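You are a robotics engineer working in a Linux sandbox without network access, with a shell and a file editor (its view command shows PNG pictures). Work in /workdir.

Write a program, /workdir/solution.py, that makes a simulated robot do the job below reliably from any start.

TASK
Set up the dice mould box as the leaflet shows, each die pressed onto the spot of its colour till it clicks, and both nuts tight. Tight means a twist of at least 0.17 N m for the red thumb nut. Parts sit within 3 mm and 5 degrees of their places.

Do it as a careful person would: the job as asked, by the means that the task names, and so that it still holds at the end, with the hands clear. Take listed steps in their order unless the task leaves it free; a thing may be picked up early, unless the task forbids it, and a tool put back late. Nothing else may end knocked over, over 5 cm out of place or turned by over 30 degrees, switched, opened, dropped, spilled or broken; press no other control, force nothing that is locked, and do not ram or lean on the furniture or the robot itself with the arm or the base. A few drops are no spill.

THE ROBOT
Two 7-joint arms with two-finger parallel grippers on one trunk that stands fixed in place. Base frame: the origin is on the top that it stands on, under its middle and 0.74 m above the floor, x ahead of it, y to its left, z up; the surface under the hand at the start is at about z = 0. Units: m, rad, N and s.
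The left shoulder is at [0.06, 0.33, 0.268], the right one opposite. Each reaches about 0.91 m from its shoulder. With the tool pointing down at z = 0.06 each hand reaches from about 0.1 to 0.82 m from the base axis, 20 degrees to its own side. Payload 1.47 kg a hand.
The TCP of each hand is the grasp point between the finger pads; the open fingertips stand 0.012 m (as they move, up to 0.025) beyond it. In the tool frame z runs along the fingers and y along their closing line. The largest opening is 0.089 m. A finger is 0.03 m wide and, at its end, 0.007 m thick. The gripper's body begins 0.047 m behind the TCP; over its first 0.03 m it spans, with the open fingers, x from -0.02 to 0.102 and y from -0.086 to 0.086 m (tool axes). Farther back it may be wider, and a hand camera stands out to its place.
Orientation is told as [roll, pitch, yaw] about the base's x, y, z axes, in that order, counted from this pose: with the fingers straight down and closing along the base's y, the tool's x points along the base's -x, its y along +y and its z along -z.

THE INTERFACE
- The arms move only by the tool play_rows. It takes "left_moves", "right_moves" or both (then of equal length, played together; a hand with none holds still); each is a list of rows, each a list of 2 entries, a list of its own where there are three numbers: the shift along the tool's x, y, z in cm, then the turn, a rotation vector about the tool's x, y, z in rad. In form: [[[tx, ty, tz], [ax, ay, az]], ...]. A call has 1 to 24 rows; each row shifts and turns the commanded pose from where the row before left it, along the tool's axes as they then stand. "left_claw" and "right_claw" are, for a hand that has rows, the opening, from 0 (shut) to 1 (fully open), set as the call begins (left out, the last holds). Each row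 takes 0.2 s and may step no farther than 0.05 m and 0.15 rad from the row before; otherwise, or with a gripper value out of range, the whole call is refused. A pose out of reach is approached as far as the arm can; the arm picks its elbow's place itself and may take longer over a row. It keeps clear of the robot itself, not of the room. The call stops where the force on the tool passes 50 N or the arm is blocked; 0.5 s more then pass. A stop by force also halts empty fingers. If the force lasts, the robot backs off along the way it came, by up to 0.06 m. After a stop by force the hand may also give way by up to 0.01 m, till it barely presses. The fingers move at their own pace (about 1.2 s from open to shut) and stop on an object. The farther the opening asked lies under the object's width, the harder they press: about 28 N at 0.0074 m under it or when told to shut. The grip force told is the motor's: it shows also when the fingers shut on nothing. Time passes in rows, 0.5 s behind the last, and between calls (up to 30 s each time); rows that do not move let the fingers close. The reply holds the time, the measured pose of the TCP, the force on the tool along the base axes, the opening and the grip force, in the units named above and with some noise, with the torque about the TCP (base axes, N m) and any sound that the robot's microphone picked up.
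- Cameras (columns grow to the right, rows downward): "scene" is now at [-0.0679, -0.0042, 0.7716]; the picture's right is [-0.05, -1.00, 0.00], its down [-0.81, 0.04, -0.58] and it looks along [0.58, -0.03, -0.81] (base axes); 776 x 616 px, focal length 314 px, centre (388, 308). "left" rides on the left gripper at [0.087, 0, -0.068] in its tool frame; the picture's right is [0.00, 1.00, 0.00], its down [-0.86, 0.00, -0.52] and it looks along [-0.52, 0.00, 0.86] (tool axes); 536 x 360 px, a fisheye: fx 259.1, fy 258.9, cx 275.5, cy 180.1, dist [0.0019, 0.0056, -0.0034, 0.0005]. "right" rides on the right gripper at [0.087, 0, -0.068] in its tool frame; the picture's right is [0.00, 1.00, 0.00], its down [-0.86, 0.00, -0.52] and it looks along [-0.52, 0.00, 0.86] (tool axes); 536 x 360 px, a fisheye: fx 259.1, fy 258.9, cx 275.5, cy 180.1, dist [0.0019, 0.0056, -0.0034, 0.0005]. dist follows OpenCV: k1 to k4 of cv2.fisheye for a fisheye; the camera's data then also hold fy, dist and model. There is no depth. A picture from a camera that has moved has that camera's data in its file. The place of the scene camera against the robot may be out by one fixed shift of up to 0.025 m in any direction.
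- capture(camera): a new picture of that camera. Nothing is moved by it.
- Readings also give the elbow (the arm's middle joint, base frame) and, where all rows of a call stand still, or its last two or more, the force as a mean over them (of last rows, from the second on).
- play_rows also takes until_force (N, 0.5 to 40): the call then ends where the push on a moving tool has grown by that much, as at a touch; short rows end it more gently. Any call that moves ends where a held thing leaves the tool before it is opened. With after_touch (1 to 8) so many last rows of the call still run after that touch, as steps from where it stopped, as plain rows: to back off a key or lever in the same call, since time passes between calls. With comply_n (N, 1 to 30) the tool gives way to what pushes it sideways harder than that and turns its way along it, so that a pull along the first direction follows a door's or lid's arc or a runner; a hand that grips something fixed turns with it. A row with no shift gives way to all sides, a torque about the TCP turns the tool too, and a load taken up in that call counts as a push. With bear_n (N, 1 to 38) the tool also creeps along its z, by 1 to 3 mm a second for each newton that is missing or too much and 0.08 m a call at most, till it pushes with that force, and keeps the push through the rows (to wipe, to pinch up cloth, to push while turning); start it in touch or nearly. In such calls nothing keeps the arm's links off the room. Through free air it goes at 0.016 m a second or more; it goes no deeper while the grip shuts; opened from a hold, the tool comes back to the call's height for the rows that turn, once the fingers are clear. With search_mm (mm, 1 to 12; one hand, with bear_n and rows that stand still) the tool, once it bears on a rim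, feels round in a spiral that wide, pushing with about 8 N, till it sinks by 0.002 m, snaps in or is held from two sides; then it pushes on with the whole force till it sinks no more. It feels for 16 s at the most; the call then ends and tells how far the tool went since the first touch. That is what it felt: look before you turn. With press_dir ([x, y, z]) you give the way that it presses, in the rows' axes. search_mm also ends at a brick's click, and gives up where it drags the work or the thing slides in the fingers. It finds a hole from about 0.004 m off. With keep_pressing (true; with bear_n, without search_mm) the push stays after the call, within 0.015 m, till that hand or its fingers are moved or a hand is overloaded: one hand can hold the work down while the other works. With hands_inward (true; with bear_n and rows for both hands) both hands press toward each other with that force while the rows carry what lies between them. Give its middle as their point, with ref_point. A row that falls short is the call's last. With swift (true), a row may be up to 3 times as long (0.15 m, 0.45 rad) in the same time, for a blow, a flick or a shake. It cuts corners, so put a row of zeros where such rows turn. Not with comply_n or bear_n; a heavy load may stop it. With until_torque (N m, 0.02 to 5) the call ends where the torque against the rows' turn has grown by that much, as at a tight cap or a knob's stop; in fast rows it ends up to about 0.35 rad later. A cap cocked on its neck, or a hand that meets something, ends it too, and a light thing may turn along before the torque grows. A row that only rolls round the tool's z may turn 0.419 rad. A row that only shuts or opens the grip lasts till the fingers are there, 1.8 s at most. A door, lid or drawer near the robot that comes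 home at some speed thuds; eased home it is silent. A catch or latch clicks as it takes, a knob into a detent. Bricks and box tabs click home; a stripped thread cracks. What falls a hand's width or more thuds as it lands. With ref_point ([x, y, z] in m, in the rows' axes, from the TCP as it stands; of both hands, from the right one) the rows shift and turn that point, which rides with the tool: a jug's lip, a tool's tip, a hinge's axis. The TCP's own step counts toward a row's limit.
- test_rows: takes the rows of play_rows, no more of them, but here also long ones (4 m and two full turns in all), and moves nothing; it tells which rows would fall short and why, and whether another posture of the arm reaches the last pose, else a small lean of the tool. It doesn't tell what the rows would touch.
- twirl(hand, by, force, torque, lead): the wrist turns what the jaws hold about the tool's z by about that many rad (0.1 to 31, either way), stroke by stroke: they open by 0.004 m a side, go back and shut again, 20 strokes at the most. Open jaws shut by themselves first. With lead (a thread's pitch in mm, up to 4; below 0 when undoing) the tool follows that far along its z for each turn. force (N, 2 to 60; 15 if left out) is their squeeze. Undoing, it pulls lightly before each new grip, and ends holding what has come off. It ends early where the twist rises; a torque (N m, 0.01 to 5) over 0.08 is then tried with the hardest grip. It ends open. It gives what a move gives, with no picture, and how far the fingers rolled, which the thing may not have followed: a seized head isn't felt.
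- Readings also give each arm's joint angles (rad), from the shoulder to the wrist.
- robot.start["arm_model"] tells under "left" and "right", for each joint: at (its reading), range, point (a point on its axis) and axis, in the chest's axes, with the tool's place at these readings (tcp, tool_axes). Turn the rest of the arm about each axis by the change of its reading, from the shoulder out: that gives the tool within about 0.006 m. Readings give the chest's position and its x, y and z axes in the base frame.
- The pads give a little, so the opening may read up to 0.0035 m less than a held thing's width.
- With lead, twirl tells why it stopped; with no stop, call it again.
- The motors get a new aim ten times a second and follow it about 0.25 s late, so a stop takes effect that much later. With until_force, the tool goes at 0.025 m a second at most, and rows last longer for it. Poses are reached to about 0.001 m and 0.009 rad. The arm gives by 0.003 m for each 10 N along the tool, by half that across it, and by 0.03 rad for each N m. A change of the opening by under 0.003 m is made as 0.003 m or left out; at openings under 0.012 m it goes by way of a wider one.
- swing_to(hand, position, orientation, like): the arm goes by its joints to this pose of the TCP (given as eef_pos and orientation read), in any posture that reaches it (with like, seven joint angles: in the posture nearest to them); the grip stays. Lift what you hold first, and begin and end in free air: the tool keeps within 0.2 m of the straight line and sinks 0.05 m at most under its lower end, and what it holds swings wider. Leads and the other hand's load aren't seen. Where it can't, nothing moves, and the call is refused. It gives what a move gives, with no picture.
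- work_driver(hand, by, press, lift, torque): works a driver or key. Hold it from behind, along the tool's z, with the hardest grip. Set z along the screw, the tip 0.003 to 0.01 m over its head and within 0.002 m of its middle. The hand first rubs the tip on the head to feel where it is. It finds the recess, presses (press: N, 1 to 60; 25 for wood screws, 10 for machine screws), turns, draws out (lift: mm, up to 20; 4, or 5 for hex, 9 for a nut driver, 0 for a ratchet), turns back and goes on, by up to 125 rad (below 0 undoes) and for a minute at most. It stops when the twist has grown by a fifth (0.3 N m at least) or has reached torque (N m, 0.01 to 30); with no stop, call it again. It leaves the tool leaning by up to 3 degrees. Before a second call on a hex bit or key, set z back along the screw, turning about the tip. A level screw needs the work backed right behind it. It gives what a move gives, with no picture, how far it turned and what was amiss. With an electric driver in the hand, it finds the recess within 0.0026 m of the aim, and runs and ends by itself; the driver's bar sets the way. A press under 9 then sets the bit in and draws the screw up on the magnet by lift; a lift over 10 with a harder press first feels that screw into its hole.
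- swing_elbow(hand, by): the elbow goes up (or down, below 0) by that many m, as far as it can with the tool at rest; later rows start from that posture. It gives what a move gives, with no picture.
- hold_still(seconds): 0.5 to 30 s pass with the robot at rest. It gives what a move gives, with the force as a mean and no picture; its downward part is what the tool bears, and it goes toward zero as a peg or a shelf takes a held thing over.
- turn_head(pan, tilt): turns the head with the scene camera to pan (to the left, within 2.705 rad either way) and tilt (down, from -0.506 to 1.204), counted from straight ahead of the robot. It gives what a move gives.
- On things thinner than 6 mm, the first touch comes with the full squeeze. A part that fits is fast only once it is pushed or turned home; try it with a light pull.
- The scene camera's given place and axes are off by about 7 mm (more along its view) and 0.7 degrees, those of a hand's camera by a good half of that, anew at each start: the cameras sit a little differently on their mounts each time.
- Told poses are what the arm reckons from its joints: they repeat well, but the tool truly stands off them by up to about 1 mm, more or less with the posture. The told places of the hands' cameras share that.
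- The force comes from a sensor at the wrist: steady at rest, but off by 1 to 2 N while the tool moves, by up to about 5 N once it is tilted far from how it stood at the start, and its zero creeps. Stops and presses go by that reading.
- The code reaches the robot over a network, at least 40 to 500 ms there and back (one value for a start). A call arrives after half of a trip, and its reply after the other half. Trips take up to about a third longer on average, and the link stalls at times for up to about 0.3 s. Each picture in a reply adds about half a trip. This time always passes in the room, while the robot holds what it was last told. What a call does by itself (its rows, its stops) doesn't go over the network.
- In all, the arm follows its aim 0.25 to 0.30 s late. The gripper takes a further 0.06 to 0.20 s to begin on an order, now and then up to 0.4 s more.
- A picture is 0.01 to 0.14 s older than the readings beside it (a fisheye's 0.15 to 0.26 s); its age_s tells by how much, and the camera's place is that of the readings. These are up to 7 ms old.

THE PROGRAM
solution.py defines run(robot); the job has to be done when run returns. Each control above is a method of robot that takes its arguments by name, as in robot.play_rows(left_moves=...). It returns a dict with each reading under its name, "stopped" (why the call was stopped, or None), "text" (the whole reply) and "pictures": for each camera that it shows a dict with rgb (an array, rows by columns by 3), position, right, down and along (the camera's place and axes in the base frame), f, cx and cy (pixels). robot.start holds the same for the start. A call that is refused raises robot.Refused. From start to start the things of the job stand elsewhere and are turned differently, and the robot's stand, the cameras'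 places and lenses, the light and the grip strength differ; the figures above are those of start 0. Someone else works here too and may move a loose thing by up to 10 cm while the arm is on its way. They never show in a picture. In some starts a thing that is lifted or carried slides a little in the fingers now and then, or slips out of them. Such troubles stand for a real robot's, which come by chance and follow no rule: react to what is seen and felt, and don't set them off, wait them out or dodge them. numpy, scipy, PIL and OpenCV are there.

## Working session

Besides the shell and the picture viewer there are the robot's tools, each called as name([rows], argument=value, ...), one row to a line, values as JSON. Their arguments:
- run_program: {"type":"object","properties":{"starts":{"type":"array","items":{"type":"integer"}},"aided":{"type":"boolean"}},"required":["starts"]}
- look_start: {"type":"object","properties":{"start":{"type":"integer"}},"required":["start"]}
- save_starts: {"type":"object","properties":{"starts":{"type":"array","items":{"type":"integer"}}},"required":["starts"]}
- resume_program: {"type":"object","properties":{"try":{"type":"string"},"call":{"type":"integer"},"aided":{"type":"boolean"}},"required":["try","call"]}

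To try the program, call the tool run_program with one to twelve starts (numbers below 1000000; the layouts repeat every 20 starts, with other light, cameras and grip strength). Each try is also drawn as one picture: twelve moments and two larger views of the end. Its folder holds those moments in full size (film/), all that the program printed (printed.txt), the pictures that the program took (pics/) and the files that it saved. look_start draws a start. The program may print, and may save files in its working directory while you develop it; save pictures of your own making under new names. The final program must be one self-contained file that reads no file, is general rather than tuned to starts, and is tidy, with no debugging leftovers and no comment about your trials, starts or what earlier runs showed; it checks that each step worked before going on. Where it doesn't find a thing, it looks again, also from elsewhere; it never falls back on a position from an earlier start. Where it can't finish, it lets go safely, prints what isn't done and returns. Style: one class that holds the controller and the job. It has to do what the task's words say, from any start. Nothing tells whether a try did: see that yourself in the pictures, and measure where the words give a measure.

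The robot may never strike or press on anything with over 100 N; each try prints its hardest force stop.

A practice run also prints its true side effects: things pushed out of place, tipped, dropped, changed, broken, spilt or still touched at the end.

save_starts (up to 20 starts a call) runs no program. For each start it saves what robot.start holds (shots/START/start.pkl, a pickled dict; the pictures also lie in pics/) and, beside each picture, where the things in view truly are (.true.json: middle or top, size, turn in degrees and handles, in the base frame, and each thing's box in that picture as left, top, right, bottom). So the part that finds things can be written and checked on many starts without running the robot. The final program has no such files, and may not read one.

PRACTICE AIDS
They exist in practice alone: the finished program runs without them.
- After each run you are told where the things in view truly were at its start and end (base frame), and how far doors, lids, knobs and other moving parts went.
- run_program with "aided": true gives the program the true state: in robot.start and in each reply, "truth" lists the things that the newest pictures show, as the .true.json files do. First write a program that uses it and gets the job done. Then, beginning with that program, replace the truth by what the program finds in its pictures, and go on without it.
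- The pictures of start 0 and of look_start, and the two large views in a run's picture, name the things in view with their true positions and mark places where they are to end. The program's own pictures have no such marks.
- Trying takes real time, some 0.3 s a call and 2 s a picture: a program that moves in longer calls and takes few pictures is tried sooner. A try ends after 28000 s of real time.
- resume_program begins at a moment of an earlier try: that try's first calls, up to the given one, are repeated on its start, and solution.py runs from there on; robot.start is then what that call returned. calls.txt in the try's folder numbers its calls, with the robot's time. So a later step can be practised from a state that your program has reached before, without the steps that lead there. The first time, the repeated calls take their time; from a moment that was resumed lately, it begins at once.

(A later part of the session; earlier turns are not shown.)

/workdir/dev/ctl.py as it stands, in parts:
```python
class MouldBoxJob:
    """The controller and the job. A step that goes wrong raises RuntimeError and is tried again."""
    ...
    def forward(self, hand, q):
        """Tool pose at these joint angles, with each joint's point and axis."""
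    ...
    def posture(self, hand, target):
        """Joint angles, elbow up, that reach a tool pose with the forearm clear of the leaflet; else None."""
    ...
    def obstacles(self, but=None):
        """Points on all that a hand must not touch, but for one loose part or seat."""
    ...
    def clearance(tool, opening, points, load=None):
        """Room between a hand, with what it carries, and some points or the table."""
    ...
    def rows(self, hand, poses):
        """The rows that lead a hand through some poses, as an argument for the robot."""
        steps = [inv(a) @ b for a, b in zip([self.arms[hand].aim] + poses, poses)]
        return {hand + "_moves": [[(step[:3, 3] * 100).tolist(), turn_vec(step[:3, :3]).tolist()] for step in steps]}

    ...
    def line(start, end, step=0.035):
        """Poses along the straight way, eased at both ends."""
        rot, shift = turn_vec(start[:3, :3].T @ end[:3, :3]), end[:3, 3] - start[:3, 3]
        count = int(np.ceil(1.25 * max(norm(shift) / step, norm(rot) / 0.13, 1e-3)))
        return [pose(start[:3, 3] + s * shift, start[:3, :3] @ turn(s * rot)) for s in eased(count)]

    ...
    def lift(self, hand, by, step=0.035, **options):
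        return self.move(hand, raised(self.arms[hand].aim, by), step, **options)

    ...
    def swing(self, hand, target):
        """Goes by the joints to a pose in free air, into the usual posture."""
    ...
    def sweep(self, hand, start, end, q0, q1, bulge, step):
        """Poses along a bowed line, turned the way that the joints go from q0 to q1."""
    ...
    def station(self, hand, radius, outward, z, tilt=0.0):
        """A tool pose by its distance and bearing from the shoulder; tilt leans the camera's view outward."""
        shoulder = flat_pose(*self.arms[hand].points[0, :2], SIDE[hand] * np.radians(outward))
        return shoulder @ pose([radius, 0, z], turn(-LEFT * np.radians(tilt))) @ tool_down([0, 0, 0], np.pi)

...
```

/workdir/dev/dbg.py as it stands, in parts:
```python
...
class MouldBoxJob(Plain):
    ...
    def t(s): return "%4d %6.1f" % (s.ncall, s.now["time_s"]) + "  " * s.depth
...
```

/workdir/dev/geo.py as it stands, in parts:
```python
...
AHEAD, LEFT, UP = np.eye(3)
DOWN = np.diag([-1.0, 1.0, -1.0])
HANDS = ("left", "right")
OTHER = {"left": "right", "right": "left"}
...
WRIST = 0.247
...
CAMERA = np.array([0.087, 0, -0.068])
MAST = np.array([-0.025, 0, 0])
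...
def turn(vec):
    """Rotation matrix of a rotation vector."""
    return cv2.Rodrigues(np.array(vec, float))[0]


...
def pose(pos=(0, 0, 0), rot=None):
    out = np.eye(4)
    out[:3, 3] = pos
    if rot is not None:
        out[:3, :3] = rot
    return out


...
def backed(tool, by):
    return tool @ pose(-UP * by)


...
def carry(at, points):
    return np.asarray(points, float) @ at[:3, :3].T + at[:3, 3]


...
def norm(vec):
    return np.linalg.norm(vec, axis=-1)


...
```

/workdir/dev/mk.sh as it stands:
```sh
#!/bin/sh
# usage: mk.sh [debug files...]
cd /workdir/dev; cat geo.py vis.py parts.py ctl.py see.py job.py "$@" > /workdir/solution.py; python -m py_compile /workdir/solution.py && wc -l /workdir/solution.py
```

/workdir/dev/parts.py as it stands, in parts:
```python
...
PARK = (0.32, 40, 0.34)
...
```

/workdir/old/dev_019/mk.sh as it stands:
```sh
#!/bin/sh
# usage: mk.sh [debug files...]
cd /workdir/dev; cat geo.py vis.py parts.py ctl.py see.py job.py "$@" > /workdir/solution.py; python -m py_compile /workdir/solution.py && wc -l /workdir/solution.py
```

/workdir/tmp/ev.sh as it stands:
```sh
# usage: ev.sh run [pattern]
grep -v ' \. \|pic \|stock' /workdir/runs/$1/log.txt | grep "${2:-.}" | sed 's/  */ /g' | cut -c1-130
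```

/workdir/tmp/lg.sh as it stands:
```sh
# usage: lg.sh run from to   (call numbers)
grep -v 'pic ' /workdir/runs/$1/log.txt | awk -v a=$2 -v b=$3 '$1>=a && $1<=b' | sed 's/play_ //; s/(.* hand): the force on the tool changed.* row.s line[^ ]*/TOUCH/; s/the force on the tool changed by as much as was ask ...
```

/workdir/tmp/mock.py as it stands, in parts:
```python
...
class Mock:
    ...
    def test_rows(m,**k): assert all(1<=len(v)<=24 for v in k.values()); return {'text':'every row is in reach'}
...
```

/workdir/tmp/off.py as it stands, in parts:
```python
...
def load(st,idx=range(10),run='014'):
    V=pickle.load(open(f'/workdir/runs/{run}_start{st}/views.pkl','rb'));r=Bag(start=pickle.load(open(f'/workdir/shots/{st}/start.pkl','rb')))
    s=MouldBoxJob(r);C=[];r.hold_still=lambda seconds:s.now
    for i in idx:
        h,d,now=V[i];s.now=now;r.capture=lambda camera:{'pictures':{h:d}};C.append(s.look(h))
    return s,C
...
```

```bash
cd /workdir; for r in 018_start18 019_start18 020_start18 017_start18; do echo == $r; sh tmp/ev.sh $r | grep -i 'choose blue\|choose pink\|!!\|choose purple' | head -14; done; cat tmp/mock.py
```

```text
== 018_start18
== 019_start18
 82 140.2 !! set_down the arm falls short of its way
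 82 140.2 !! fill the arm falls short of its way
 83 141.0 !! free_hands the arm falls short of its way
 84 141.8 !! free_hands the arm falls short of its way
 85 142.7 !! free_hands the arm falls short of its way
 86 143.5 !! free_hands the arm falls short of its way
 87 144.4 !! free_hands the arm falls short of its way
 88 145.2 !! free_hands the arm falls short of its way
 89 146.0 !! free_hands the arm falls short of its way
 90 146.9 !! free_hands the arm falls short of its way
 91 147.7 !! free_hands the arm falls short of its way
 92 148.6 !! free_hands the arm falls short of its way
 93 149.4 !! free_hands the arm falls short of its way
 94 150.2 !! free_hands the arm falls short of its way
== 020_start18
== 017_start18
import sys,os,pickle
exec(open('/workdir/tmp/off.py').read())
exec(''.join(open(f'/workdir/dev/{f}.py').read() for f in ('ctl','see','job')))
RGB=dict(red=(.75,.1,.1),orange=(.9,.4,.08),yellow=(.9,.75,.1),green=(.15,.6,.2),teal=(.1,.6,.62),blue=(.12,.3,.8),purple=(.45,.2,.7),pink=(.9,.5,.7),white=(.82,.82,.82),black=(.08,.08,.08),glass=(.4,.58,.63))
TILES=solid('white',*[box(a*119.4/4,(a+1)*119.4/4,b*64.4/2,(b+1)*64.4/2,.6,BASE_TOP-.2) for a in range(-4,4) for b in range(-2,2)],step=30)
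class Mock:
    class Refused(Exception): pass
    def __init__(m,st,seed,drop):
        f=f'/workdir/tmp/world{st}.pkl'
        if not os.path.exists(f):
            s,C=load(st);s.find_leaflet(C);s.find_base(C);s.find_table(C);s.find_rack(C);s.take_stock(C)
            pickle.dump((s.leaflet,s.base,s.rack,[(t.kind,t.pose) for t in s.loose],s.free_table),open(f,'wb'))
        m.leaflet,m.base,m.rack,L,m.free=pickle.load(open(f,'rb'));m.things=[Bag(kind=k,pose=p,by={},snapped=False,turned=0) for k,p in L]
        [t.pose.__setitem__((2,3),t.pose[2,3]-carry(t.pose,PARTS[t.kind].shape.points)[:,2].min()+.005*('wall' in t.kind)) for t in m.things]
        m.start=pickle.load(open(f'/workdir/shots/{st}/start.pkl','rb'));m.k=MouldBoxJob(m);m.rng=np.random.default_rng(seed);m.drop=drop
        m.cmd={h:m.k.tool(h) for h in HANDS};m.at=dict(m.cmd);m.w={h:.089 for h in HANDS};m.q={h:m.k.joints(h) for h in HANDS};m.t=0;m.F={h:0 for h in HANDS}
        m.lens=m.start['pictures']['left'];m.mount=inv(m.cmd['left'])@pose(m.lens['position'],np.array([m.lens[k] for k in('right','down','along')]).T)
        m.eye={h:pose(m.rng.normal(0,.002,3),turn(m.rng.normal(0,.004,3))) for h in HANDS}
    def reply(m,stop=None,**k):
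        r=dict(time_s=m.t,stopped=stop,**k)
        for h in HANDS:
            q=m.k.posture(h,m.at[h]);m.q[h]=m.q[h] if q is None else q
            r.update({h+'_eef_pos':m.at[h][:3,3],h+'_orientation':Rotation.from_matrix(m.at[h][:3,:3]@DOWN).as_euler('xyz'),h+'_joint angles':m.q[h],h+'_grip_width':m.w[h],h+'_wrist_force':[0,0,m.F[h]]})
        return r
    def held(m,h): return next((t for t in m.things if h in t.by),None)
    def place(m,h):
        T=m.cmd[h];t=m.held(h);pen=0;heard={}
        if t:
            P=T@t.by[h];part=PARTS[t.kind];low=carry(P,part.shape.points)[:,2].min();l=carry(inv(m.base),carry(P,part.middle));floor=.005 if 'wall' in t.kind and norm(P[:2,3]-m.rack[:2,3])<.12 else 0
            for s in m.k.seats:
                if s.kind==t.kind and norm(l[:2]-s.pose[:2,3])<.02: floor=s.pose[2,3]+(0 if norm(l[:2]-s.pose[:2,3])<.002 else part.entry)
            pen=max(floor-low,0) if len(t.by)==1 else 0
        else:
            for o in m.things:
                c=carry(inv(T),carry(o.pose,PARTS[o.kind].shape.cloud));tip=finger_tip(m.w[h])
                u=(abs(c[:,0])<.015)&(abs(c[:,1])>m.w[h]/2-1e-4)&(abs(c[:,1])<m.w[h]/2+.007)&(c[:,2]<tip)&(c[:,2]>tip-.03)
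                if u.any() and tip-c[u,2].min()>pen: pen=tip-c[u,2].min();t=o
        m.F[h]=pen*3300;m.at[h]=raised(T,pen)
        if t and h in t.by: t.pose=m.at[h]@t.by[h]
        if t and t.kind in SPOTS and m.F[h]>m.snap and not t.snapped and abs(t.pose[2,3]-.0141)<.002: t.snapped=True;m.heard={'heard':'snap'}
    def claw(m,h,w):
        t=m.held(h)
        if t and w>m.w[h]:
            del t.by[h]
            if not t.by and t.kind=='nut' and abs(t.pose[2,2])<.95: t.pose=flat_pose(*t.pose[:2,3],0)
            if not t.by and 'wall' in t.kind and abs(t.pose[2,2])<.95: t.pose=flat_pose(*t.pose[:2,3],heading(t.pose[:3,0]))@PARTS[t.kind].rests[1][0].pose
        elif t: return
        elif w<m.w[h]:
            for o in m.things:
                c=carry(inv(m.at[h]),carry(o.pose,PARTS[o.kind].shape.cloud));u=(abs(c[:,0])<.015)&(abs(c[:,1])<m.w[h]/2)&(c[:,2]<finger_tip(np.ptp(c[:,1]).clip(0,.05)))&(c[:,2]>-.017)
                if u.any() and np.ptp(c[u,1])>w:
                    H=inv(m.at[h])@o.pose;w=np.ptp(c[u,1])
                    if 'wall' in o.kind or o.kind in('post','frame'):
                        a=H[:3,abs(H[1,:3]).argmax()];a=a*np.sign(a[1]);H=turned_about(UP*.017,turn(np.cross(a,LEFT)))@H;c=carry(H,PARTS[o.kind].shape.cloud);w=np.ptp(c[u,1]);w=.004 if w<.005 else w
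                    o.by[h]=pose([0,-(H[1,3] if w<.005 else (c[u,1].max()+c[u,1].min())/2),0])@H;o.n=m.rng.integers(8,20) if m.rng.random()<m.drop else 1e9;break
        m.w[h]=w
    def play_rows(m,until_force=None,bear_n=None,search_mm=None,**k):
        h='left' if 'left_moves' in k else 'right';m.heard={};m.t+=.7;F0=m.F[h];assert 1<=len(k[h+'_moves'])<=24
        if h+'_claw' in k: m.claw(h,k[h+'_claw']*.089);m.t+=.3
        for sh,ro in k[h+'_moves']:
            if norm(sh)>5 or norm(ro)>.15: raise m.Refused('step %.1f %.2f'%(norm(sh),norm(ro)))
            m.cmd[h]=m.cmd[h]@pose(np.array(sh)/100,turn(ro));m.place(h);m.t+=.2;t=m.held(h)
            if t and len(t.by)==1 and norm(sh)>1:
                t.n-=1
                if t.n<0:
                    del t.by[h];m.w[h]=0;rs=PARTS[t.kind].rests;rs=rs[0 if t.kind in SPOTS or t.kind=='frame' else 1]
                    p=np.argwhere(m.free>.07 if 'wall' in t.kind or t.kind=='frame' else m.free>.035);p=np.c_[MAP_X[p[:,0]],MAP_Y[p[:,1]]];p=p[(p[:,0]>.25)];p=p[norm(p-t.pose[:2,3]+m.rng.normal(0,.03,2)).argmin()]
                    t.pose=flat_pose(*p,m.rng.uniform(0,7))@rs[0].pose;return m.reply(f'stopped ({h} hand): the held thing left the tool')
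            if until_force and m.F[h]-F0>until_force: m.cmd[h]=m.at[h];m.place(h);return m.reply('changed by as much as was asked',**m.heard)
            if m.F[h]>50: m.cmd[h]=m.at[h];m.place(h);return m.reply('force')
        return m.reply(**m.heard)
    def test_rows(m,**k): assert all(1<=len(v)<=24 for v in k.values()); return {'text':'every row is in reach'}
    def hold_still(m,seconds): m.t+=seconds; return m.reply()
    def swing_to(m,hand,position,orientation,like):
        m.cmd[hand]=pose(position,Rotation.from_euler('xyz',orientation).as_matrix()@DOWN);m.place(hand);m.t+=3;return m.reply()
    def twirl(m,hand,by,force,torque,lead):
        t=min((t for t in m.things if t.kind=='nut'),key=lambda t:norm(t.pose[:3,3]-m.at[hand][:3,3]));a=min(by,37-t.turned);t.turned+=a;m.t+=4*a+3
        t.pose=raised(t.pose,-a/6283);m.cmd[hand]=raised(m.cmd[hand],-a/6283);m.w[hand]=.038;m.place(hand)
        return m.reply('rose to the torque asked for' if a<by else None,**{'fingers rolled':a})
    def capture(m,camera):
        L=m.lens;told=m.at[camera]@m.mount;cam=Bag(pose=told@m.eye[camera],dist=np.array(L['dist']),focal=2*np.array([L['f'],L['fy']]),centre=2*np.array([L['cx'],L['cy']])+.5)
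        im=np.zeros((720,1072,3),np.float32)+np.float32([.62,.55,.41])
        def draw(sh,T,c=None):
            px=project(cam,carry(T,sh.cloud))
            for p in sh.patches:
                if (carry(inv(cam.pose)@T,sh.cloud[p])[:,2]>0).any(): cv2.fillConvexPoly(im,cv2.convexHull(np.round(px[p]*8).astype(np.int32)),RGB[c or sh.colour],shift=3)
        draw(LEAFLET,m.leaflet)
        for y in range(-170,170,60): draw(Bag(cloud=carry(SHEET,grid((22,62),(y,y+45),(0,)))*MM,patches=[np.arange(4)]),m.leaflet,'teal')
        draw(RACK,m.rack);draw(TILES,m.base)
        for s in SPOT_SHAPES.values(): draw(s,m.base)
        for t in sorted(m.things,key=lambda t:-norm(carry(t.pose,PARTS[t.kind].middle)-cam.pose[:3,3])):
            inrack='wall' in t.kind and abs(t.pose[2,3]-.005)<.003 and t.pose[2,2]>.9
            draw(PARTS[t.kind].rests[0][0].look if inrack else PARTS[t.kind].shape,t.pose)
        im=cv2.resize(im,(536,360),interpolation=cv2.INTER_AREA)
        return {'pictures':{camera:{**L,'rgb':(im*255).astype('uint8'),'position':told[:3,3],'right':told[:3,0],'down':told[:3,1],'along':told[:3,2]}}}
st=int(sys.argv[1]);drop=float(sys.argv[2]) if len(sys.argv)>2 else 0;seed=int(sys.argv[3]) if len(sys.argv)>3 else 0
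m=Mock(st,seed,drop);m.snap=12 if st%2 else 30
os.makedirs(f'/workdir/tmp/mock{st}',exist_ok=True);os.chdir(f'/workdir/tmp/mock{st}')
exec(open('/workdir/dev/dbg.py').read());SAVE=False;JOINT_GIVE=0;TOOL_GIVE=1/3300
print('== start',st);run(m)grep: /workdir/runs/020_start18/log.txt: No such file or directory
grep: /workdir/runs/017_start18/log.txt: No such file or directory
```

```bash
cd /workdir; cat dev/probe.py; cat > dev/probe.py <<'EOF'


def run(robot):
    np.set_printoptions(precision=2, suppress=True, linewidth=200)
    j = MouldBoxJob(robot)
    for hand in HANDS:
        j.lift(hand, 0.37 - j.tool(hand)[2, 3], opening=0.034)
    for hand in HANDS:
        j.swing(hand, j.station(hand, *PARK))
    out = open("probe.txt", "w")
    rng = np.random.default_rng(0)
    import pickle
    data = []
    for hand in HANDS:
        j.swing(hand, j.station(hand, PARK[0], -50, 0.36))
        for n in range(330):
            for _ in range(500):
                p = np.array([rng.uniform(-0.02, 0.26), rng.uniform(-0.45, 0.45), 0.03])
                if n < 60: p[:2] = (0.125, -0.23)
                lean, way, yaw = rng.uniform(0, 0.9), rng.uniform(0, 2 * np.pi), rng.uniform(0, 2 * np.pi)
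                tool = pose(p, turn(turn(UP * way) @ LEFT * lean) @ turn(UP * yaw) @ DOWN)
                q = j.posture(hand, tool)
                if q is not None and j.clearance(tool, 0.034, j.obstacles()) > -0.01: break
            else: continue
            start = j.arms[hand].aim
            a, b = start, backed(tool, 0.25)
            q0, q1 = j.posture(hand, start), q
            path = j.sweep(hand, a, b, q0, q1, np.zeros(3), 0.047) + j.line(b, tool)
            try: text = robot.test_rows(**j.rows(hand, path[::-(len(path) // 24 + 1)][::-1]))["text"]
            except robot.Refused as e: text = "REFUSED " + str(e)
            try: one = robot.test_rows(**j.rows(hand, [tool]))["text"]
            except robot.Refused as e: one = "REFUSED " + str(e)
            data.append((hand, tool, q, text, one))
            print(hand, p, np.array([lean, way, yaw]), text.replace("\n", " ")[:600], "||", one.replace("\n", " ")[:600], file=out, flush=True)
        j.swing(hand, j.station(hand, *PARK))
    pickle.dump(data, open("probe.pkl", "wb"))
EOF
sh dev/mk.sh probe.py
```

```text
import pickle, time
np.set_printoptions(precision=1, suppress=True, linewidth=200)
def run(robot):
    now = robot.start
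    first = pickle.load(open("/workdir/shots/6/start.pkl", "rb"))
    if "arm_model" in now: first = now
    j = MouldBoxJob(Bag(start=first)); j.robot = robot; j.now = now
    for h in HANDS: j.arms[h].aim = j.tool(h)
    h = "left"; plain = j.call
    def call(c, **k):
        stop = plain(c, **k)
        if j.verbose: print("   ", (j.tool(h)[:3, 3] - top) * 1e3, j.force(h), "w%.1f" % (j.width(h) * 1e3), "g%.0f" % j.now[h + "_gripper_force"], stop[:80], j.now.get("heard", ""))
        j.clicks = 0
        return stop
    j.call = call; j.verbose = False
    top = np.array([0.4807, -0.0264, 0.0526]); rot = j.tool(h)[:3, :3]
    for opening, off, most in ((8, (0, 2), 42), (8, (0, -2), 42), (8, (4, -1), 42), (12, (0, 1), 42)):
        j.verbose = False
        try:
            height = j.feel_top(h, top + rot @ [off[0] * MM, off[1] * MM, 0] - UP * opening * MM * 0.71, 0.008, opening * MM)
            print("open", opening, off, "height %.1f" % (height * 1e3), "w%.1f" % (j.width(h) * 1e3)); j.verbose = True
            j.press(h, most)
        except RuntimeError as e: print("!!", e)
        j.verbose = False; j.let_go(h, 0.02, 0.02)
    j.lift(h, 0.03, opening=0.05); robot.capture(camera=h)
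1756 /workdir/solution.py
```

run_program(starts=[18])

```text
start 18: the program ran to its end; ended at 132 s after 1328 calls; force stops 0; side effects: none; picture: runs/025_start18/film.png
truly, at the start (base frame, m): mould base middle [0.479, 0.205, 0.044], turned 157.0 degrees; grooved post middle [0.331, -0.017, 0.029], turned 85.0 degrees; grooved post middle [0.806, 0.388, 0.029], turned -164.0 degrees; grooved post middle [0.757, 0.396, 0.029], turned -40.0 degrees; grooved post middle [0.582, 0.602, 0.029], turned 45.0 degrees; long acrylic wall middle [0.602, 0.449, 0.03], turned 38.0 degrees; long acrylic wall middle [0.637, 0.405, 0.03], turned 38.0 degrees; short acrylic wall middle [0.708, 0.533, 0.03], turned 38.0 degrees; short acrylic wall middle [0.743, 0.489, 0.03], turned 38.0 degrees; clamp frame middle [0.231, 0.076, 0.005], turned 34.0 degrees; red four-sided die middle [0.149, -0.117, 0.006], turned -109.0 degrees; orange six-sided die middle [0.39, 0.376, 0.01], turned -96.0 degrees; yellow eight-sided die middle [0.292, -0.09, 0.009], turned 91.0 degrees; green ten-sided die middle [0.104, 0.233, 0.01], turned -145.0 degrees; pink percentile die middle [0.041, 0.166, 0.01], turned 110.0 degrees; blue twelve-sided die middle [0.132, -0.229, 0.01], turned 102.0 degrees
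truly, at the end (base frame, m): mould base middle [0.479, 0.205, 0.044], turned 157.0 degrees; grooved post middle [0.331, -0.017, 0.029], turned 85.0 degrees; grooved post middle [0.806, 0.388, 0.029], turned -164.0 degrees; grooved post middle [0.757, 0.396, 0.029], turned -40.0 degrees; grooved post middle [0.582, 0.602, 0.029], turned 45.0 degrees; long acrylic wall middle [0.602, 0.449, 0.03], turned 38.0 degrees; long acrylic wall middle [0.637, 0.405, 0.03], turned 38.0 degrees; short acrylic wall middle [0.708, 0.533, 0.03], turned 38.0 degrees; short acrylic wall middle [0.743, 0.489, 0.03], turned 38.0 degrees; clamp frame middle [0.231, 0.076, 0.005], turned 34.0 degrees; red four-sided die middle [0.149, -0.117, 0.006], turned -109.0 degrees; orange six-sided die middle [0.39, 0.376, 0.01], turned -96.0 degrees; yellow eight-sided die middle [0.292, -0.09, 0.009], turned 91.0 degrees; green ten-sided die middle [0.104, 0.233, 0.01], turned -145.0 degrees; pink percentile die middle [0.041, 0.166, 0.01], turned 110.0 degrees; blue twelve-sided die middle [0.132, -0.229, 0.01], turned 102.0 degrees
```

```bash
cd /workdir; wc -l runs/025_start18/probe.txt; head -12 runs/025_start18/probe.txt | cut -c1-900
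```

```text
660 runs/025_start18/probe.txt
left [ 0.12 -0.23  0.03] [0.77 0.21 4.58] every row is in reach || every row is in reach
left [ 0.12 -0.23  0.03] [0.8  5.87 2.25] left hand would fall short: row 9, 10, 11, 12 (row 9: the arm is stretched; short by 0.021 m and 0.035 rad; no clear posture reaches the last pose from here; it does with the tool turned by [-0.105, 0.175, 0.175] rad about the base axes) || left hand would fall short: row 1 (row 1: the arm would meet the robot's body; short by 0.019 m and 0.035 rad; no clear posture reaches the last pose from here; it does with the tool turned by [-0.105, 0.175, 0.175] rad about the base axes)
left [ 0.12 -0.23  0.03] [0.53 2.12 2.46] every row is in reach || every row is in reach
left [ 0.12 -0.23  0.03] [0.56 0.53 5.23] every row is in reach || every row is in reach
left [ 0.12 -0.23  0.03] [0.79 0.37 2.11] every row is in reach || every row is in reach
left [ 0.12 -0.23  0.03] [0.84 0.72 4.58] every row is in reach || every row is in reach
left [ 0.12 -0.23  0.03] [0.72 5.8  1.67] left hand would fall short: row 9, 10, 11, 12 (row 9: the arm is stretched; short by 0.017 m and 0.035 rad; no clear posture reaches the last pose from here; it does with the tool turned by [-0.157, -0.209, 0.035] rad about the base axes) || left hand would fall short: row 1 (row 1: the arm would meet the robot's body; short by 0.003 m and 0.0 rad; no clear posture reaches the last pose from here; it does with the tool turned by [-0.157, -0.209, 0.035] rad about the base axes)
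left [ 0.12 -0.23  0.03] [0.84 0.25 4.6 ] every row is in reach || every row is in reach
left [ 0.12 -0.23  0.03] [0.65 0.1  4.76] every row is in reach || every row is in reach
left [ 0.12 -0.23  0.03] [0.2  0.78 1.81] left hand would fall short: row 9, 10, 11, 12, 13, 14, 15, 16, 17, 18 (row 9: the arm would meet the other arm; short by 0.014 m and 0.017 rad; no clear posture reaches the last pose from here; it does with the tool turned by [-0.14, -0.227, 0.052] rad about the base axes) || left hand would fall short: row 1 (row 1: the arm would meet the other arm; short by 0.022 m and 0.017 rad; no clear posture reaches the last pose from here; it does with the tool turned by [-0.14, -0.227, 0.052] rad about the base axes)
left [ 0.12 -0.23  0.03] [0.56 6.03 2.32] left hand would fall short: row 10 (row 10: the arm is stretched; short by 0.02 m and 0.035 rad; no clear posture reaches the last pose from here; it does with the tool turned by [-0.227, 0.0, 0.14] rad about the base axes) || left hand would fall short: row 1 (row 1: the arm would meet the robot's body; short by 0.016 m and 0.017 rad; no clear posture reaches the last pose from here; it does with the tool turned by [-0.227, 0.0, 0.14] rad about the base axes)
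left [ 0.12 -0.23  0.03] [0.76 0.91 2.55] every row is in reach || every row is in reach
```

```bash
cd /workdir; cat > tmp/w1.py <<'EOF'
exec(open('/workdir/tmp/ld.py').read())
import re,collections
D=pickle.load(open('/workdir/runs/025_start18/probe.pkl','rb'))
j=MouldBoxJob(Bag(start=pickle.load(open('/workdir/shots/18/start.pkl','rb'))))
print([a.points[:2] for a in j.arms.values()])
def why(t):
    if 'every row' in t: return 'ok'
    m=re.search(r'\(row \d+: ([^;]*);',t); return (m.group(1) if m else t[:40])+('|noposture' if 'no clear posture' in t else '|other' )
print(collections.Counter((why(d[3]),why(d[4])) for d in D).most_common())
R=[]
for hand,tool,q,text,one in D:
    _,P,_=j.forward(hand,q)
    o=j.arms[OTHER[hand]].points[0]; own=j.arms[hand].points[0]
    link=np.array([backed(tool,s)[:3,3] for s in np.linspace(0.12,WRIST,6)])
    fore=np.linspace(P[3],P[5],10)
    def col(p,f,top):
        d=p-f; d[:,2]=np.maximum(p[:,2]-top,0); return norm(d).min()
    R.append((hand,why(one),col(link.copy(),o,o[2]),col(fore.copy(),o,o[2]),col(link.copy(),own,o[2]),col(link.copy(),MAST,.7),col(fore.copy(),MAST,.7),j.clearance(tool,.034,j.obstacles()),q,why(text)))
np.set_printoptions(precision=3)
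for w in sorted(set(r[1] for r in R)):
    A=np.array([r[2:8] for r in R if r[1]==w]); print(w,len(A)); print(np.percentile(A,[0,5,50,95,100],axis=0))
pickle.dump(R,open('/workdir/tmp/w1.pkl','wb'))
EOF
OMP_NUM_THREADS=1 python tmp/w1.py
```

```text
[array([[0.1, 0.3, 0.3],
       [0.1, 0.3, 0.3]]), array([[ 0.1, -0.3,  0.3],
       [ 0.1, -0.3,  0.3]])]
[(('ok', 'ok'), 494), (('the arm would meet the other arm|other', 'ok'), 37), (('the arm is stretched|other', 'ok'), 30), (("the arm would meet the robot's body|noposture", "the arm would meet the robot's body|noposture"), 29), (('the arm would meet the other arm|noposture', 'the arm would meet the other arm|noposture'), 23), (("the arm would meet the robot's body|other", 'ok'), 12), (('ok', "the arm would meet the robot's body|other"), 10), (('the arm is stretched|noposture', "the arm would meet the robot's body|noposture"), 6), (('the arm would meet the other arm|noposture', "the arm would meet the robot's body|noposture"), 4), (("the arm would meet the robot's body|other", "the arm would meet the robot's body|other"), 3), (('the arm would meet the other arm|noposture', 'ok'), 2), (('joint 2, 4 at its end (1 is at the shoulder)|other', 'ok'), 2), (("the arm would meet the robot's body|other", 'joint 4, 7 at its end (1 is at the shoulder)|other'), 2), (('the arm would meet the other arm|other', "the arm would meet the robot's body|other"), 2), (('ok', 'joint 2, 4 at its end (1 is at the shoulder)|other'), 2), (('the arm would meet the other arm|other', 'the arm would meet the other arm|other'), 1), (('joint 1 at its end (1 is at the shoulder)|other', 'ok'), 1)]
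joint 2, 4 at its end (1 is at the shoulder)|other 2
[[ 0.536  0.576  0.185  0.195  0.236 -0.002]
 [ 0.55   0.585  0.186  0.212  0.243 -0.001]
 [ 0.676  0.671  0.194  0.356  0.313  0.005]
 [ 0.803  0.756  0.202  0.501  0.384  0.012]
 [ 0.817  0.765  0.203  0.517  0.391  0.013]]
joint 4, 7 at its end (1 is at the shoulder)|other 2
[[0.467 0.5   0.157 0.178 0.19  0.01 ]
 [0.47  0.501 0.158 0.179 0.192 0.01 ]
 [0.493 0.515 0.164 0.19  0.208 0.011]
 [0.516 0.529 0.169 0.201 0.225 0.012]
 [0.519 0.531 0.17  0.202 0.227 0.012]]
ok 578
[[ 0.133  0.2    0.147  0.109  0.111 -0.009]
 [ 0.174  0.226  0.184  0.128  0.127 -0.003]
 [ 0.346  0.396  0.35   0.262  0.203  0.02 ]
 [ 0.673  0.679  0.585  0.446  0.341  0.04 ]
 [ 0.874  0.782  0.699  0.583  0.438  0.04 ]]
the arm would meet the other arm|noposture 23
[[ 0.123  0.204  0.468  0.212  0.113 -0.009]
 [ 0.126  0.205  0.484  0.214  0.115 -0.009]
 [ 0.144  0.217  0.531  0.249  0.132  0.002]
 [ 0.166  0.232  0.565  0.313  0.166  0.026]
 [ 0.167  0.242  0.577  0.318  0.167  0.029]]
the arm would meet the other arm|other 1
[[0.143 0.207 0.496 0.211 0.111 0.002]
 [0.143 0.207 0.496 0.211 0.111 0.002]
 [0.143 0.207 0.496 0.211 0.111 0.002]
 [0.143 0.207 0.496 0.211 0.111 0.002]
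 [0.143 0.207 0.496 0.211 0.111 0.002]]
the arm would meet the robot's body|noposture 39
[[ 0.128  0.204  0.147  0.109  0.12  -0.01 ]
 [ 0.141  0.205  0.153  0.116  0.126 -0.009]
 [ 0.304  0.348  0.348  0.315  0.184 -0.002]
 [ 0.729  0.703  0.629  0.449  0.358  0.01 ]
 [ 0.816  0.756  0.696  0.505  0.378  0.022]]
the arm would meet the robot's body|other 15
[[ 0.144  0.24   0.164  0.119  0.124 -0.004]
 [ 0.162  0.241  0.166  0.121  0.125 -0.002]
 [ 0.715  0.695  0.221  0.457  0.342  0.012]
 [ 0.856  0.772  0.484  0.539  0.391  0.025]
 [ 0.864  0.778  0.501  0.561  0.408  0.04 ]]
```

```bash
cd /workdir; cat > tmp/w2.py <<'EOF'
exec(open('/workdir/tmp/ld.py').read())
R=pickle.load(open('/workdir/tmp/w1.pkl','rb'));D=pickle.load(open('/workdir/runs/025_start18/probe.pkl','rb'))
np.set_printoptions(precision=2)
for hand in HANDS:
    L=[(d,r) for d,r in zip(D,R) if d[0]==hand][:60]
    print(hand,len(L),sum(r[1]=='ok' for d,r in L))
# failure rate by features
A=np.array([r[2:8] for r in R]);bad=np.array(['noposture' in r[1] for r in R])
for name,k,edges in (('link-other',0,[.12,.14,.15,.16,.17,.18,.2,.25,1]),('link-own',2,[.14,.16,.17,.18,.2,.25,1]),('link-mast',3,[.1,.12,.13,.14,.16,.2,1]),('gap',5,[-.01,-.005,0,.005,.01,.015,.02,.03,.05])):
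    print(name,[(e,'%d/%d'%(bad[m].sum(),m.sum())) for e,f in zip(edges,edges[1:]) for m in [(A[:,k]>=e)&(A[:,k]<f)]])
m=(A[:,0]>.17)&(A[:,2]>.17)&(A[:,3]>.135)
print(bad[m].sum(),m.sum(),bad[~m].sum(),(~m).sum())
j=MouldBoxJob(Bag(start=pickle.load(open('/workdir/shots/18/start.pkl','rb'))))
for d,r,b,mm in zip(D,R,bad,m):
    if b and mm: print(d[0],d[1][:3,3],d[1][:3,2],'cam',carry(d[1],CAMERA),np.array(r[2:8])*100,r[1][19:32])
EOF
OMP_NUM_THREADS=1 python tmp/w2.py
```

```text
left 60 43
right 60 58
link-other [(0.12, '10/11'), (0.14, '12/20'), (0.15, '9/16'), (0.16, '6/15'), (0.17, '1/20'), (0.18, '1/45'), (0.2, '1/93'), (0.25, '22/440')]
link-own [(0.14, '7/11'), (0.16, '4/7'), (0.17, '1/17'), (0.18, '1/60'), (0.2, '1/77'), (0.25, '48/488')]
link-mast [(0.1, '3/18'), (0.12, '1/20'), (0.13, '3/17'), (0.14, '4/37'), (0.16, '2/80'), (0.2, '49/488')]
gap [(-0.01, '16/35'), (-0.005, '20/52'), (0, '13/43'), (0.005, '4/51'), (0.01, '1/93'), (0.015, '2/87'), (0.02, '6/136'), (0.03, '0/163')]
9 536 53 124
left [0.03 0.02 0.03] [-0.56 -0.52 -0.65] cam [ 0.12 -0.01  0.07] [41.04 46.2  21.22 14.18 18.91 -0.88] the robot's b
left [ 0.06 -0.04  0.03] [-0.56 -0.   -0.83] cam [ 0.03 -0.06  0.13] [29.95 34.72 37.61 16.16 17.1   0.47] the robot's b
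left [0.14 0.28 0.03] [-0.52  0.57 -0.63] cam [0.11 0.24 0.13] [52.05 53.89 18.61 31.8  30.69  0.23] the robot's b
left [ 0.16 -0.36  0.03] [-0.63 -0.12 -0.77] cam [ 0.25 -0.29  0.04] [18.   23.19 69.62 43.29 19.58  0.5 ] the robot's b
left [ 0.05 -0.02  0.03] [-0.34  0.64 -0.69] cam [ 0.03 -0.12  0.04] [17.53 22.01 42.37 15.11 13.26 -0.29] the robot's b
left [ 0.08 -0.01  0.03] [-0.52 -0.01 -0.86] cam [0.08 0.07 0.11] [33.2  37.81 34.82 16.74 18.15  1.16] the robot's b
left [0.15 0.3  0.03] [-0.54  0.35 -0.76] cam [0.14 0.32 0.14] [58.53 59.56 17.45 35.12 33.22 -0.04] the robot's b
right [0.05 0.02 0.03] [-0.69  0.35 -0.63] cam [ 0.09 -0.08  0.03] [35.97 41.54 30.51 15.53 20.26 -0.29] the robot's b
right [ 0.02 -0.02  0.03] [-0.73  0.07 -0.68] cam [0.06 0.06 0.1 ] [36.49 40.56 30.29 13.94 18.95 -0.79] the robot's b
```

```bash
cd /workdir; for s in 4 6 8 9 11; do echo == $s; sh tmp/ev.sh 022_start$s '!!' | head -14; done
```

```text
== 4
 712 1107.6 !! put_in the frame part is not home
 712 1107.6 !! fill the frame part is not home
 776 1182.8 !! fill no post part is in reach
 861 1294.3 !! fill the post part is not where it was
 953 1414.0 !! fill the fingers met something
1046 1534.1 !! fill the fingers met something
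1135 1646.9 !! fill the post part is not where it was
== 6
 208 318.1 !! press stopped in row 2 (left hand): the force on the tool passed its limit at 81 N (the readings are from after the 
 208 318.1 !! put_in stopped in row 2 (left hand): the force on the tool passed its limit at 81 N (the readings are from after the
 208 318.1 !! fill stopped in row 2 (left hand): the force on the tool passed its limit at 81 N (the readings are from after the s
 304 464.2 !! press stopped in row 2 (right hand): the force on the tool passed its limit at 99 N (the readings are from after the
 304 464.2 !! put_in stopped in row 2 (right hand): the force on the tool passed its limit at 99 N (the readings are from after th
 304 464.2 !! fill stopped in row 2 (right hand): the force on the tool passed its limit at 99 N (the readings are from after the 
 404 618.2 !! put_in the yellow part is not home
 404 618.2 !! fill the yellow part is not home
 501 774.0 !! press stopped in row 2 (right hand): the force on the tool passed its limit at 80 N (the readings are from after the
 501 774.0 !! put_in stopped in row 2 (right hand): the force on the tool passed its limit at 80 N (the readings are from after th
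 501 774.0 !! fill stopped in row 2 (right hand): the force on the tool passed its limit at 80 N (the readings are from after the 
 604 941.7 !! put_in the yellow part is not home
 604 941.7 !! fill the yellow part is not home
 707 1100.4 !! press stopped in row 2 (right hand): the force on the tool passed its limit at 112 N (the readings are from after t
== 8
 331 534.5 !! fill the fingers met something
 719 1211.3 !! put_in the frame part is not home
 719 1211.3 !! fill the frame part is not home
 783 1295.5 !! fill no post part is in reach
 867 1418.7 !! fill the post part is not where it was
 943 1529.3 !! fill the post part is not where it was
== 9
 563 860.9 !! put_in the post part is not home
 563 860.9 !! fill the post part is not home
 821 1245.3 !! put_in the frame part is not home
 821 1245.3 !! fill the frame part is not home
 884 1316.1 !! fill no post part is in reach
 931 1363.2 !! hunt stopped in row 13 (left hand): the arm was blocked (upper arm on something outside); the commanded pose is now
 931 1363.2 !! survey stopped in row 13 (left hand): the arm was blocked (upper arm on something outside); the commanded pose is n
1040 1503.9 !! fill no post part is in reach
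1156 1659.0 !! fill no post part is in reach
== 11
 801 1215.5 !! fill the fingers did not get the nut part
 878 1321.3 !! put_in the nut part is not home
 878 1321.3 !! fill the nut part is not home
```

```bash
cd /workdir; sh tmp/lg.sh 022_start9 540 665 170 | grep -v ' \. [lr] [0-9][0-9] \|swing\|test fails' | awk 'NR<45 || /[a-z]_[a-z]|choose|inspect|stock/' | cut -c1-420| head -80; grep stock runs/022_start9/log.txt | sed -n 2p
```

```text
 540 831.3 . r 1 _claw=0 [ 604.4 -104.2 101.3] F [ 0.2 0.4 -0.5] w0.0 
 541 834.1 feel_top -> 0.0006000000000000033
 541 834.1 press right 12
 542 835.1 . r 2 [ 605. -104.1 89.9] F [0.8 0.3 6.3] w0.0 
 543 836.1 . r 2 [ 604.8 -104.1 89.9] F [ 1.6 0.2 10.6] w0.0 
 544 837.3 . r 3 [ 604.9 -104.1 89.9] F [ 0. -0.1 0.8] w0.0 
 544 837.3 feel_top right 0.0006000000000000033
 545 838.2 . r 1 _claw=0 [ 603.9 -104.5 101.6] F [ 0.3 0.3 -0.6] w0.0 
 546 839.0 . r 1 _claw=0 [ 604.3 -104.3 102.1] F [ 0.3 0.3 -0.6] w0.0 
 547 841.7 feel_top -> 0.0006000000000000033
 547 841.7 press right 12
 548 842.7 . r 2 [ 604.4 -103.8 89.9] F [0.5 0.4 6.2] w0.0 
 549 843.7 . r 2 [ 604.4 -103.9 89.8] F [-0.2 0.1 11.3] w0.0 
 550 844.8 . r 2 [ 604.2 -103.9 89.9] F [0.5 0.2 0. ] w0.0 
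 550 844.8 feel_top right 0.0006000000000000033
 551 845.6 . r 1 _claw=0 [ 603.5 -104.2 101.6] F [ 0.2 0.2 -0.4] w0.0 
 552 846.4 . r 1 _claw=0 [ 603.7 -104. 101.8] F [ 0.2 0.2 -0.5] w0.0 
 553 849.1 feel_top -> 0.0007000000000000062
 553 849.1 press right 12
 554 850.1 . r 2 [ 604.1 -104.1 90. ] F [ 0.2 -0.1 6.2] w0.0 
 555 851.1 . r 2 [ 604.1 -104.1 89.9] F [-0.4 0.1 11.2] w0.0 
 556 852.2 . r 2 [ 603.8 -104.3 90. ] F [0.1 0.3 0. ] w0.0 
 556 852.2 feel_top right 0.0007000000000000062
 557 853.0 . r 1 _claw=0 [ 603.8 -104.4 101.6] F [ 0.3 0.4 -0.4] w0.0 
 558 853.8 . r 1 _claw=0 [ 604. -104.2 101.6] F [ 0.2 0.3 -0.5] w0.0 
 559 856.6 feel_top -> 0.0006000000000000033
 559 856.6 press right 12
 560 857.6 . r 2 [ 603.9 -104.2 89.9] F [0.8 0.2 6.1] w0.0 
 561 858.6 . r 2 [ 603.8 -104.1 89.8] F [ 0. 0.4 11.4] w0.0 
 562 859.9 . r 3 [ 603.6 -104.2 89.9] F [0.6 0.6 0.2] w0.0 
 563 860.9 . r 2 [ 603.2 -104.8 120. ] F [ 0.1 0.4 -0.7] w0.0 
 563 860.9 !! put_in the post part is not home
 563 860.9 !! fill the post part is not home
 563 860.9 free_hands
 565 862.4 . r 4 [ 603.9 -104.6 159.9] F [ 0.4 0.2 -0.5] w0.0 
 568 867.7 survey post
 570 869.4 . l 5 _claw=0 [459.7 459.8 320. ] F [-0.1 -0.8 0.7] w0.0 
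 574 873.8 . l 8 _claw=0 [543.8 201.7 320.2] F [ 0.4 -0.4 0.8] w0.0 
 578 877.4 . l 4 _claw=0 [442.2 109.4 320.7] F [ 0.4 -0.8 1. ] w0.0 
 582 880.3 . l 5 _claw=0 [273.5 118.3 330.2] F [ 0.4 -0.1 0.8] w0.0 
 590 887.2 . l 1 [306.6 535.3 340.1] F [-0.1 -0.6 0.8] w0.0 
 592 888.9 . r 5 _claw=0 [ 459.9 -459. 319.5] F [ 0.1 -0.1 -0.6] w0.0 
 596 893.2 . r 8 _claw=0 [ 543.3 -201.1 320.1] F [ 0.3 0.2 -0.3] w0.0 
 600 896.0 . r 4 _claw=0 [ 441. -111.5 320.5] F [ 0.2 0. -0.4] w0.0 
 612 907.0 stock frame [ 472 -394 6] 0.65 z1.0 | long wall [528 237 30] 0.92 z1.0 | long wall [472 242 30] 0.82 z1.0 | short wall [485 377 29] 0.86 z1.0 | short wall [541
 629 938.1 choose post right True 1.5 [ 603.8 -104.6 68.7] open 36
 634 946.0 inspect post 0.62 [-0. 0.3 0.2] truth [ 0.3 -1.3 2. ]
 634 946.0 choose post right True 0.9 [ 603.9 -104.5 68.9] open 36
 637 952.6 put_in right post
 641 955.0 lower_in right 0.007
 645 965.7 . r 2 ear_n=8 ch_mm=3 [ 604.1 -103.3 69.4] F [-0.6 -0.8 6.3] w20.1 row 2 (right hand): SANK; the commanded pose is now t 
 646 966.5 lower_in -> True
 648 968.8 feel_top right 0
 651 973.7 feel_top -> 0.000800000000000009
 654 977.0 feel_top right 0.000800000000000009
 657 981.4 feel_top -> 0.0005000000000000143
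 658 982.4 choose long wall right True 1.2 [472.3 242.2 65.1] open 20
 612  907.0   stock frame [ 472 -394    6] 0.65 z1.0 | long wall [528 237  30] 0.92 z1.0 | long wall [472 242  30] 0.82 z1.0 | short wall [485 377  29] 0.86 z1.0 | short wall [541 370  29] 0.78 z1.0 | post [ 23 155  10] 0.07 z0.0 | nut [416 -50   6] 0.78 z1.0 | nut [642 405   6] 0.68 z1.0
```

```bash
cd /workdir; sh tmp/lg.sh 022_start9 922 935 250; echo; sh tmp/lg.sh 022_start8 322 333 200;  sh tmp/ev.sh 022_start8 | awk '$1>=333 && $1<=400' | head
```

```text
 924 1353.2 . r 14 _claw=0 [ 305.7 -535.5 330.1] F [ 0.1 0.4 -0.2] w0.0 q-0.2,-0.6,-0.4,2.2,-0.2,1.5
 928 1355.4 . r 1 [ 305.5 -534.7 339.5] F [ 0.1 0.2 -0.2] w0.0 
 929 1356.8 . swing r 0 [ 305.4 -535.5 339.7] F [ 0.1 0.2 -0.2] w0.0 q-0.7,-0.5,-0.0,2.2,-0.0,1.5
 929 1356.8 base True 0.49 [0.2 0. 0. ] -0.6
 929 1356.8 stock post [ 22 150 10] 0.07 z-0.0 | post [ 51 195 28] 0.04 z1.0 | post [-42 347 28] 0.00 z1.0 | nut [416 -50 6] 0.76 z1.0 | nut [642 406 6] 0.72 z1.0
 929 1356.8 hunt post 
 931 1363.2 . l 18 _claw=0.67 [ 58.8 509.4 297. ] F [ 0.3 -1.3 1.4] w60.5 row 13 (left hand): the arm was blocked (upper arm on something outside); the commanded pose is now q-1.3,-1.1,-0.1,2.6,-0.1,1.6
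 931 1363.2 !! hunt row 13 (left hand): the arm was blocked (upper arm on something outside); the commanded pose is now the measured one
 931 1363.2 !! survey row 13 (left hand): the arm was blocked (upper arm on something outside); the commanded pose is now the measured one
 931 1363.2 free_hands
 932 1365.3 . l 7 [125.9 535.2 310.7] F [ 0.2 -0.9 1.6] w60.5 
 934 1367.6 . l 8 [306.2 535.8 339.6] F [ 0. -0.7 1.6] w60.5 
 934 1367.6 survey post

 322 518.6 . l 22 [305.4 537.3 337.7] F [ 0.2 -0.2 -0.2] w27.6 q-0.1,-0.6,-0.4,2.2,-0.2,1.5
 323 520.2 . swing l 0 [304.3 536.2 339.6] F [ 0.1 -0.2 -0.1] w27.6 q-0.7,-0.5,-0.0,2.2,-0.0,1.5
 324 522.9 . swing r 0 [ 338.3 -171.8 359.5] F [ 0.1 0. -0.2] w29.5 q0.5,-0.5,0.0,2.2,0.0,1.5
 326 527.0 . r 11 _claw=0.38 [598.6 -23.2 76. ] F [ 0.1 0. -0.3] w33.6 
 328 528.3 inspect blue 0.73 [-0.3 -0.1 -0.5] truth [0.5 0. 0.7]
 328 528.3 choose blue right False 3.9 [598.5 -22.6 26. ] open 34
 329 530.3 . r 1 _claw=0.38 [598.2 -22.9 66.8] F [0.2 0.1 0.1] w33.6 
 330 533.3 . r 13 force=5 [598. -24. 32.9] F [-0.1 -1.2 -0.6] w33.6 row 12 (right hand): TOUCH
 331 534.5 . r 2 [598.6 -22.7 63.7] F [ 0.1 0.2 -0.1] w33.6 
 331 534.5 !! fill the fingers met something
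 331 534.5 free_hands
 333 536.4 . r 4 [598.6 -23. 104.2] F [ 0.2 -0.1 -0.1] w33.6 
 336 544.3 survey blue
 380 592.1 base True 0.85 [-0.2 0.8 0. ] 4.8
 380 592.1 fill blue
 380 592.1 choose blue left False 8.2 [596. -28. 29.5] open 34
 385 604.9 inspect blue 0.75 [ 0.4 -0.3 -0.2] truth [ 0.1 -0.3 0.2]
 385 604.9 choose blue left False 7.4 [595.9 -27.9 29.5] open 34
 388 611.9 meeting ('1.1', array([ 540. , -167.6, 46.8]), array([-0. , -0.8, -0.6])) cpu 0.1
 388 611.9 hand_over left 
 393 622.1 load blue 1 True 0.73 [ 0.3 0.4 0. 2.9 -50.5 2.2] truth [ 0.5 -0.3 1.5]
 398 628.6 load blue 2 True 0.58 [ 0.8 0.3 -1.1 8.3 -11.2 -9.5]|0.55 [ 0.6 0.3 -0.8 -0.6 27.7 -11.9]|0.50 [ 5.9 0.2 -4.4 8.2 -7.3 
```

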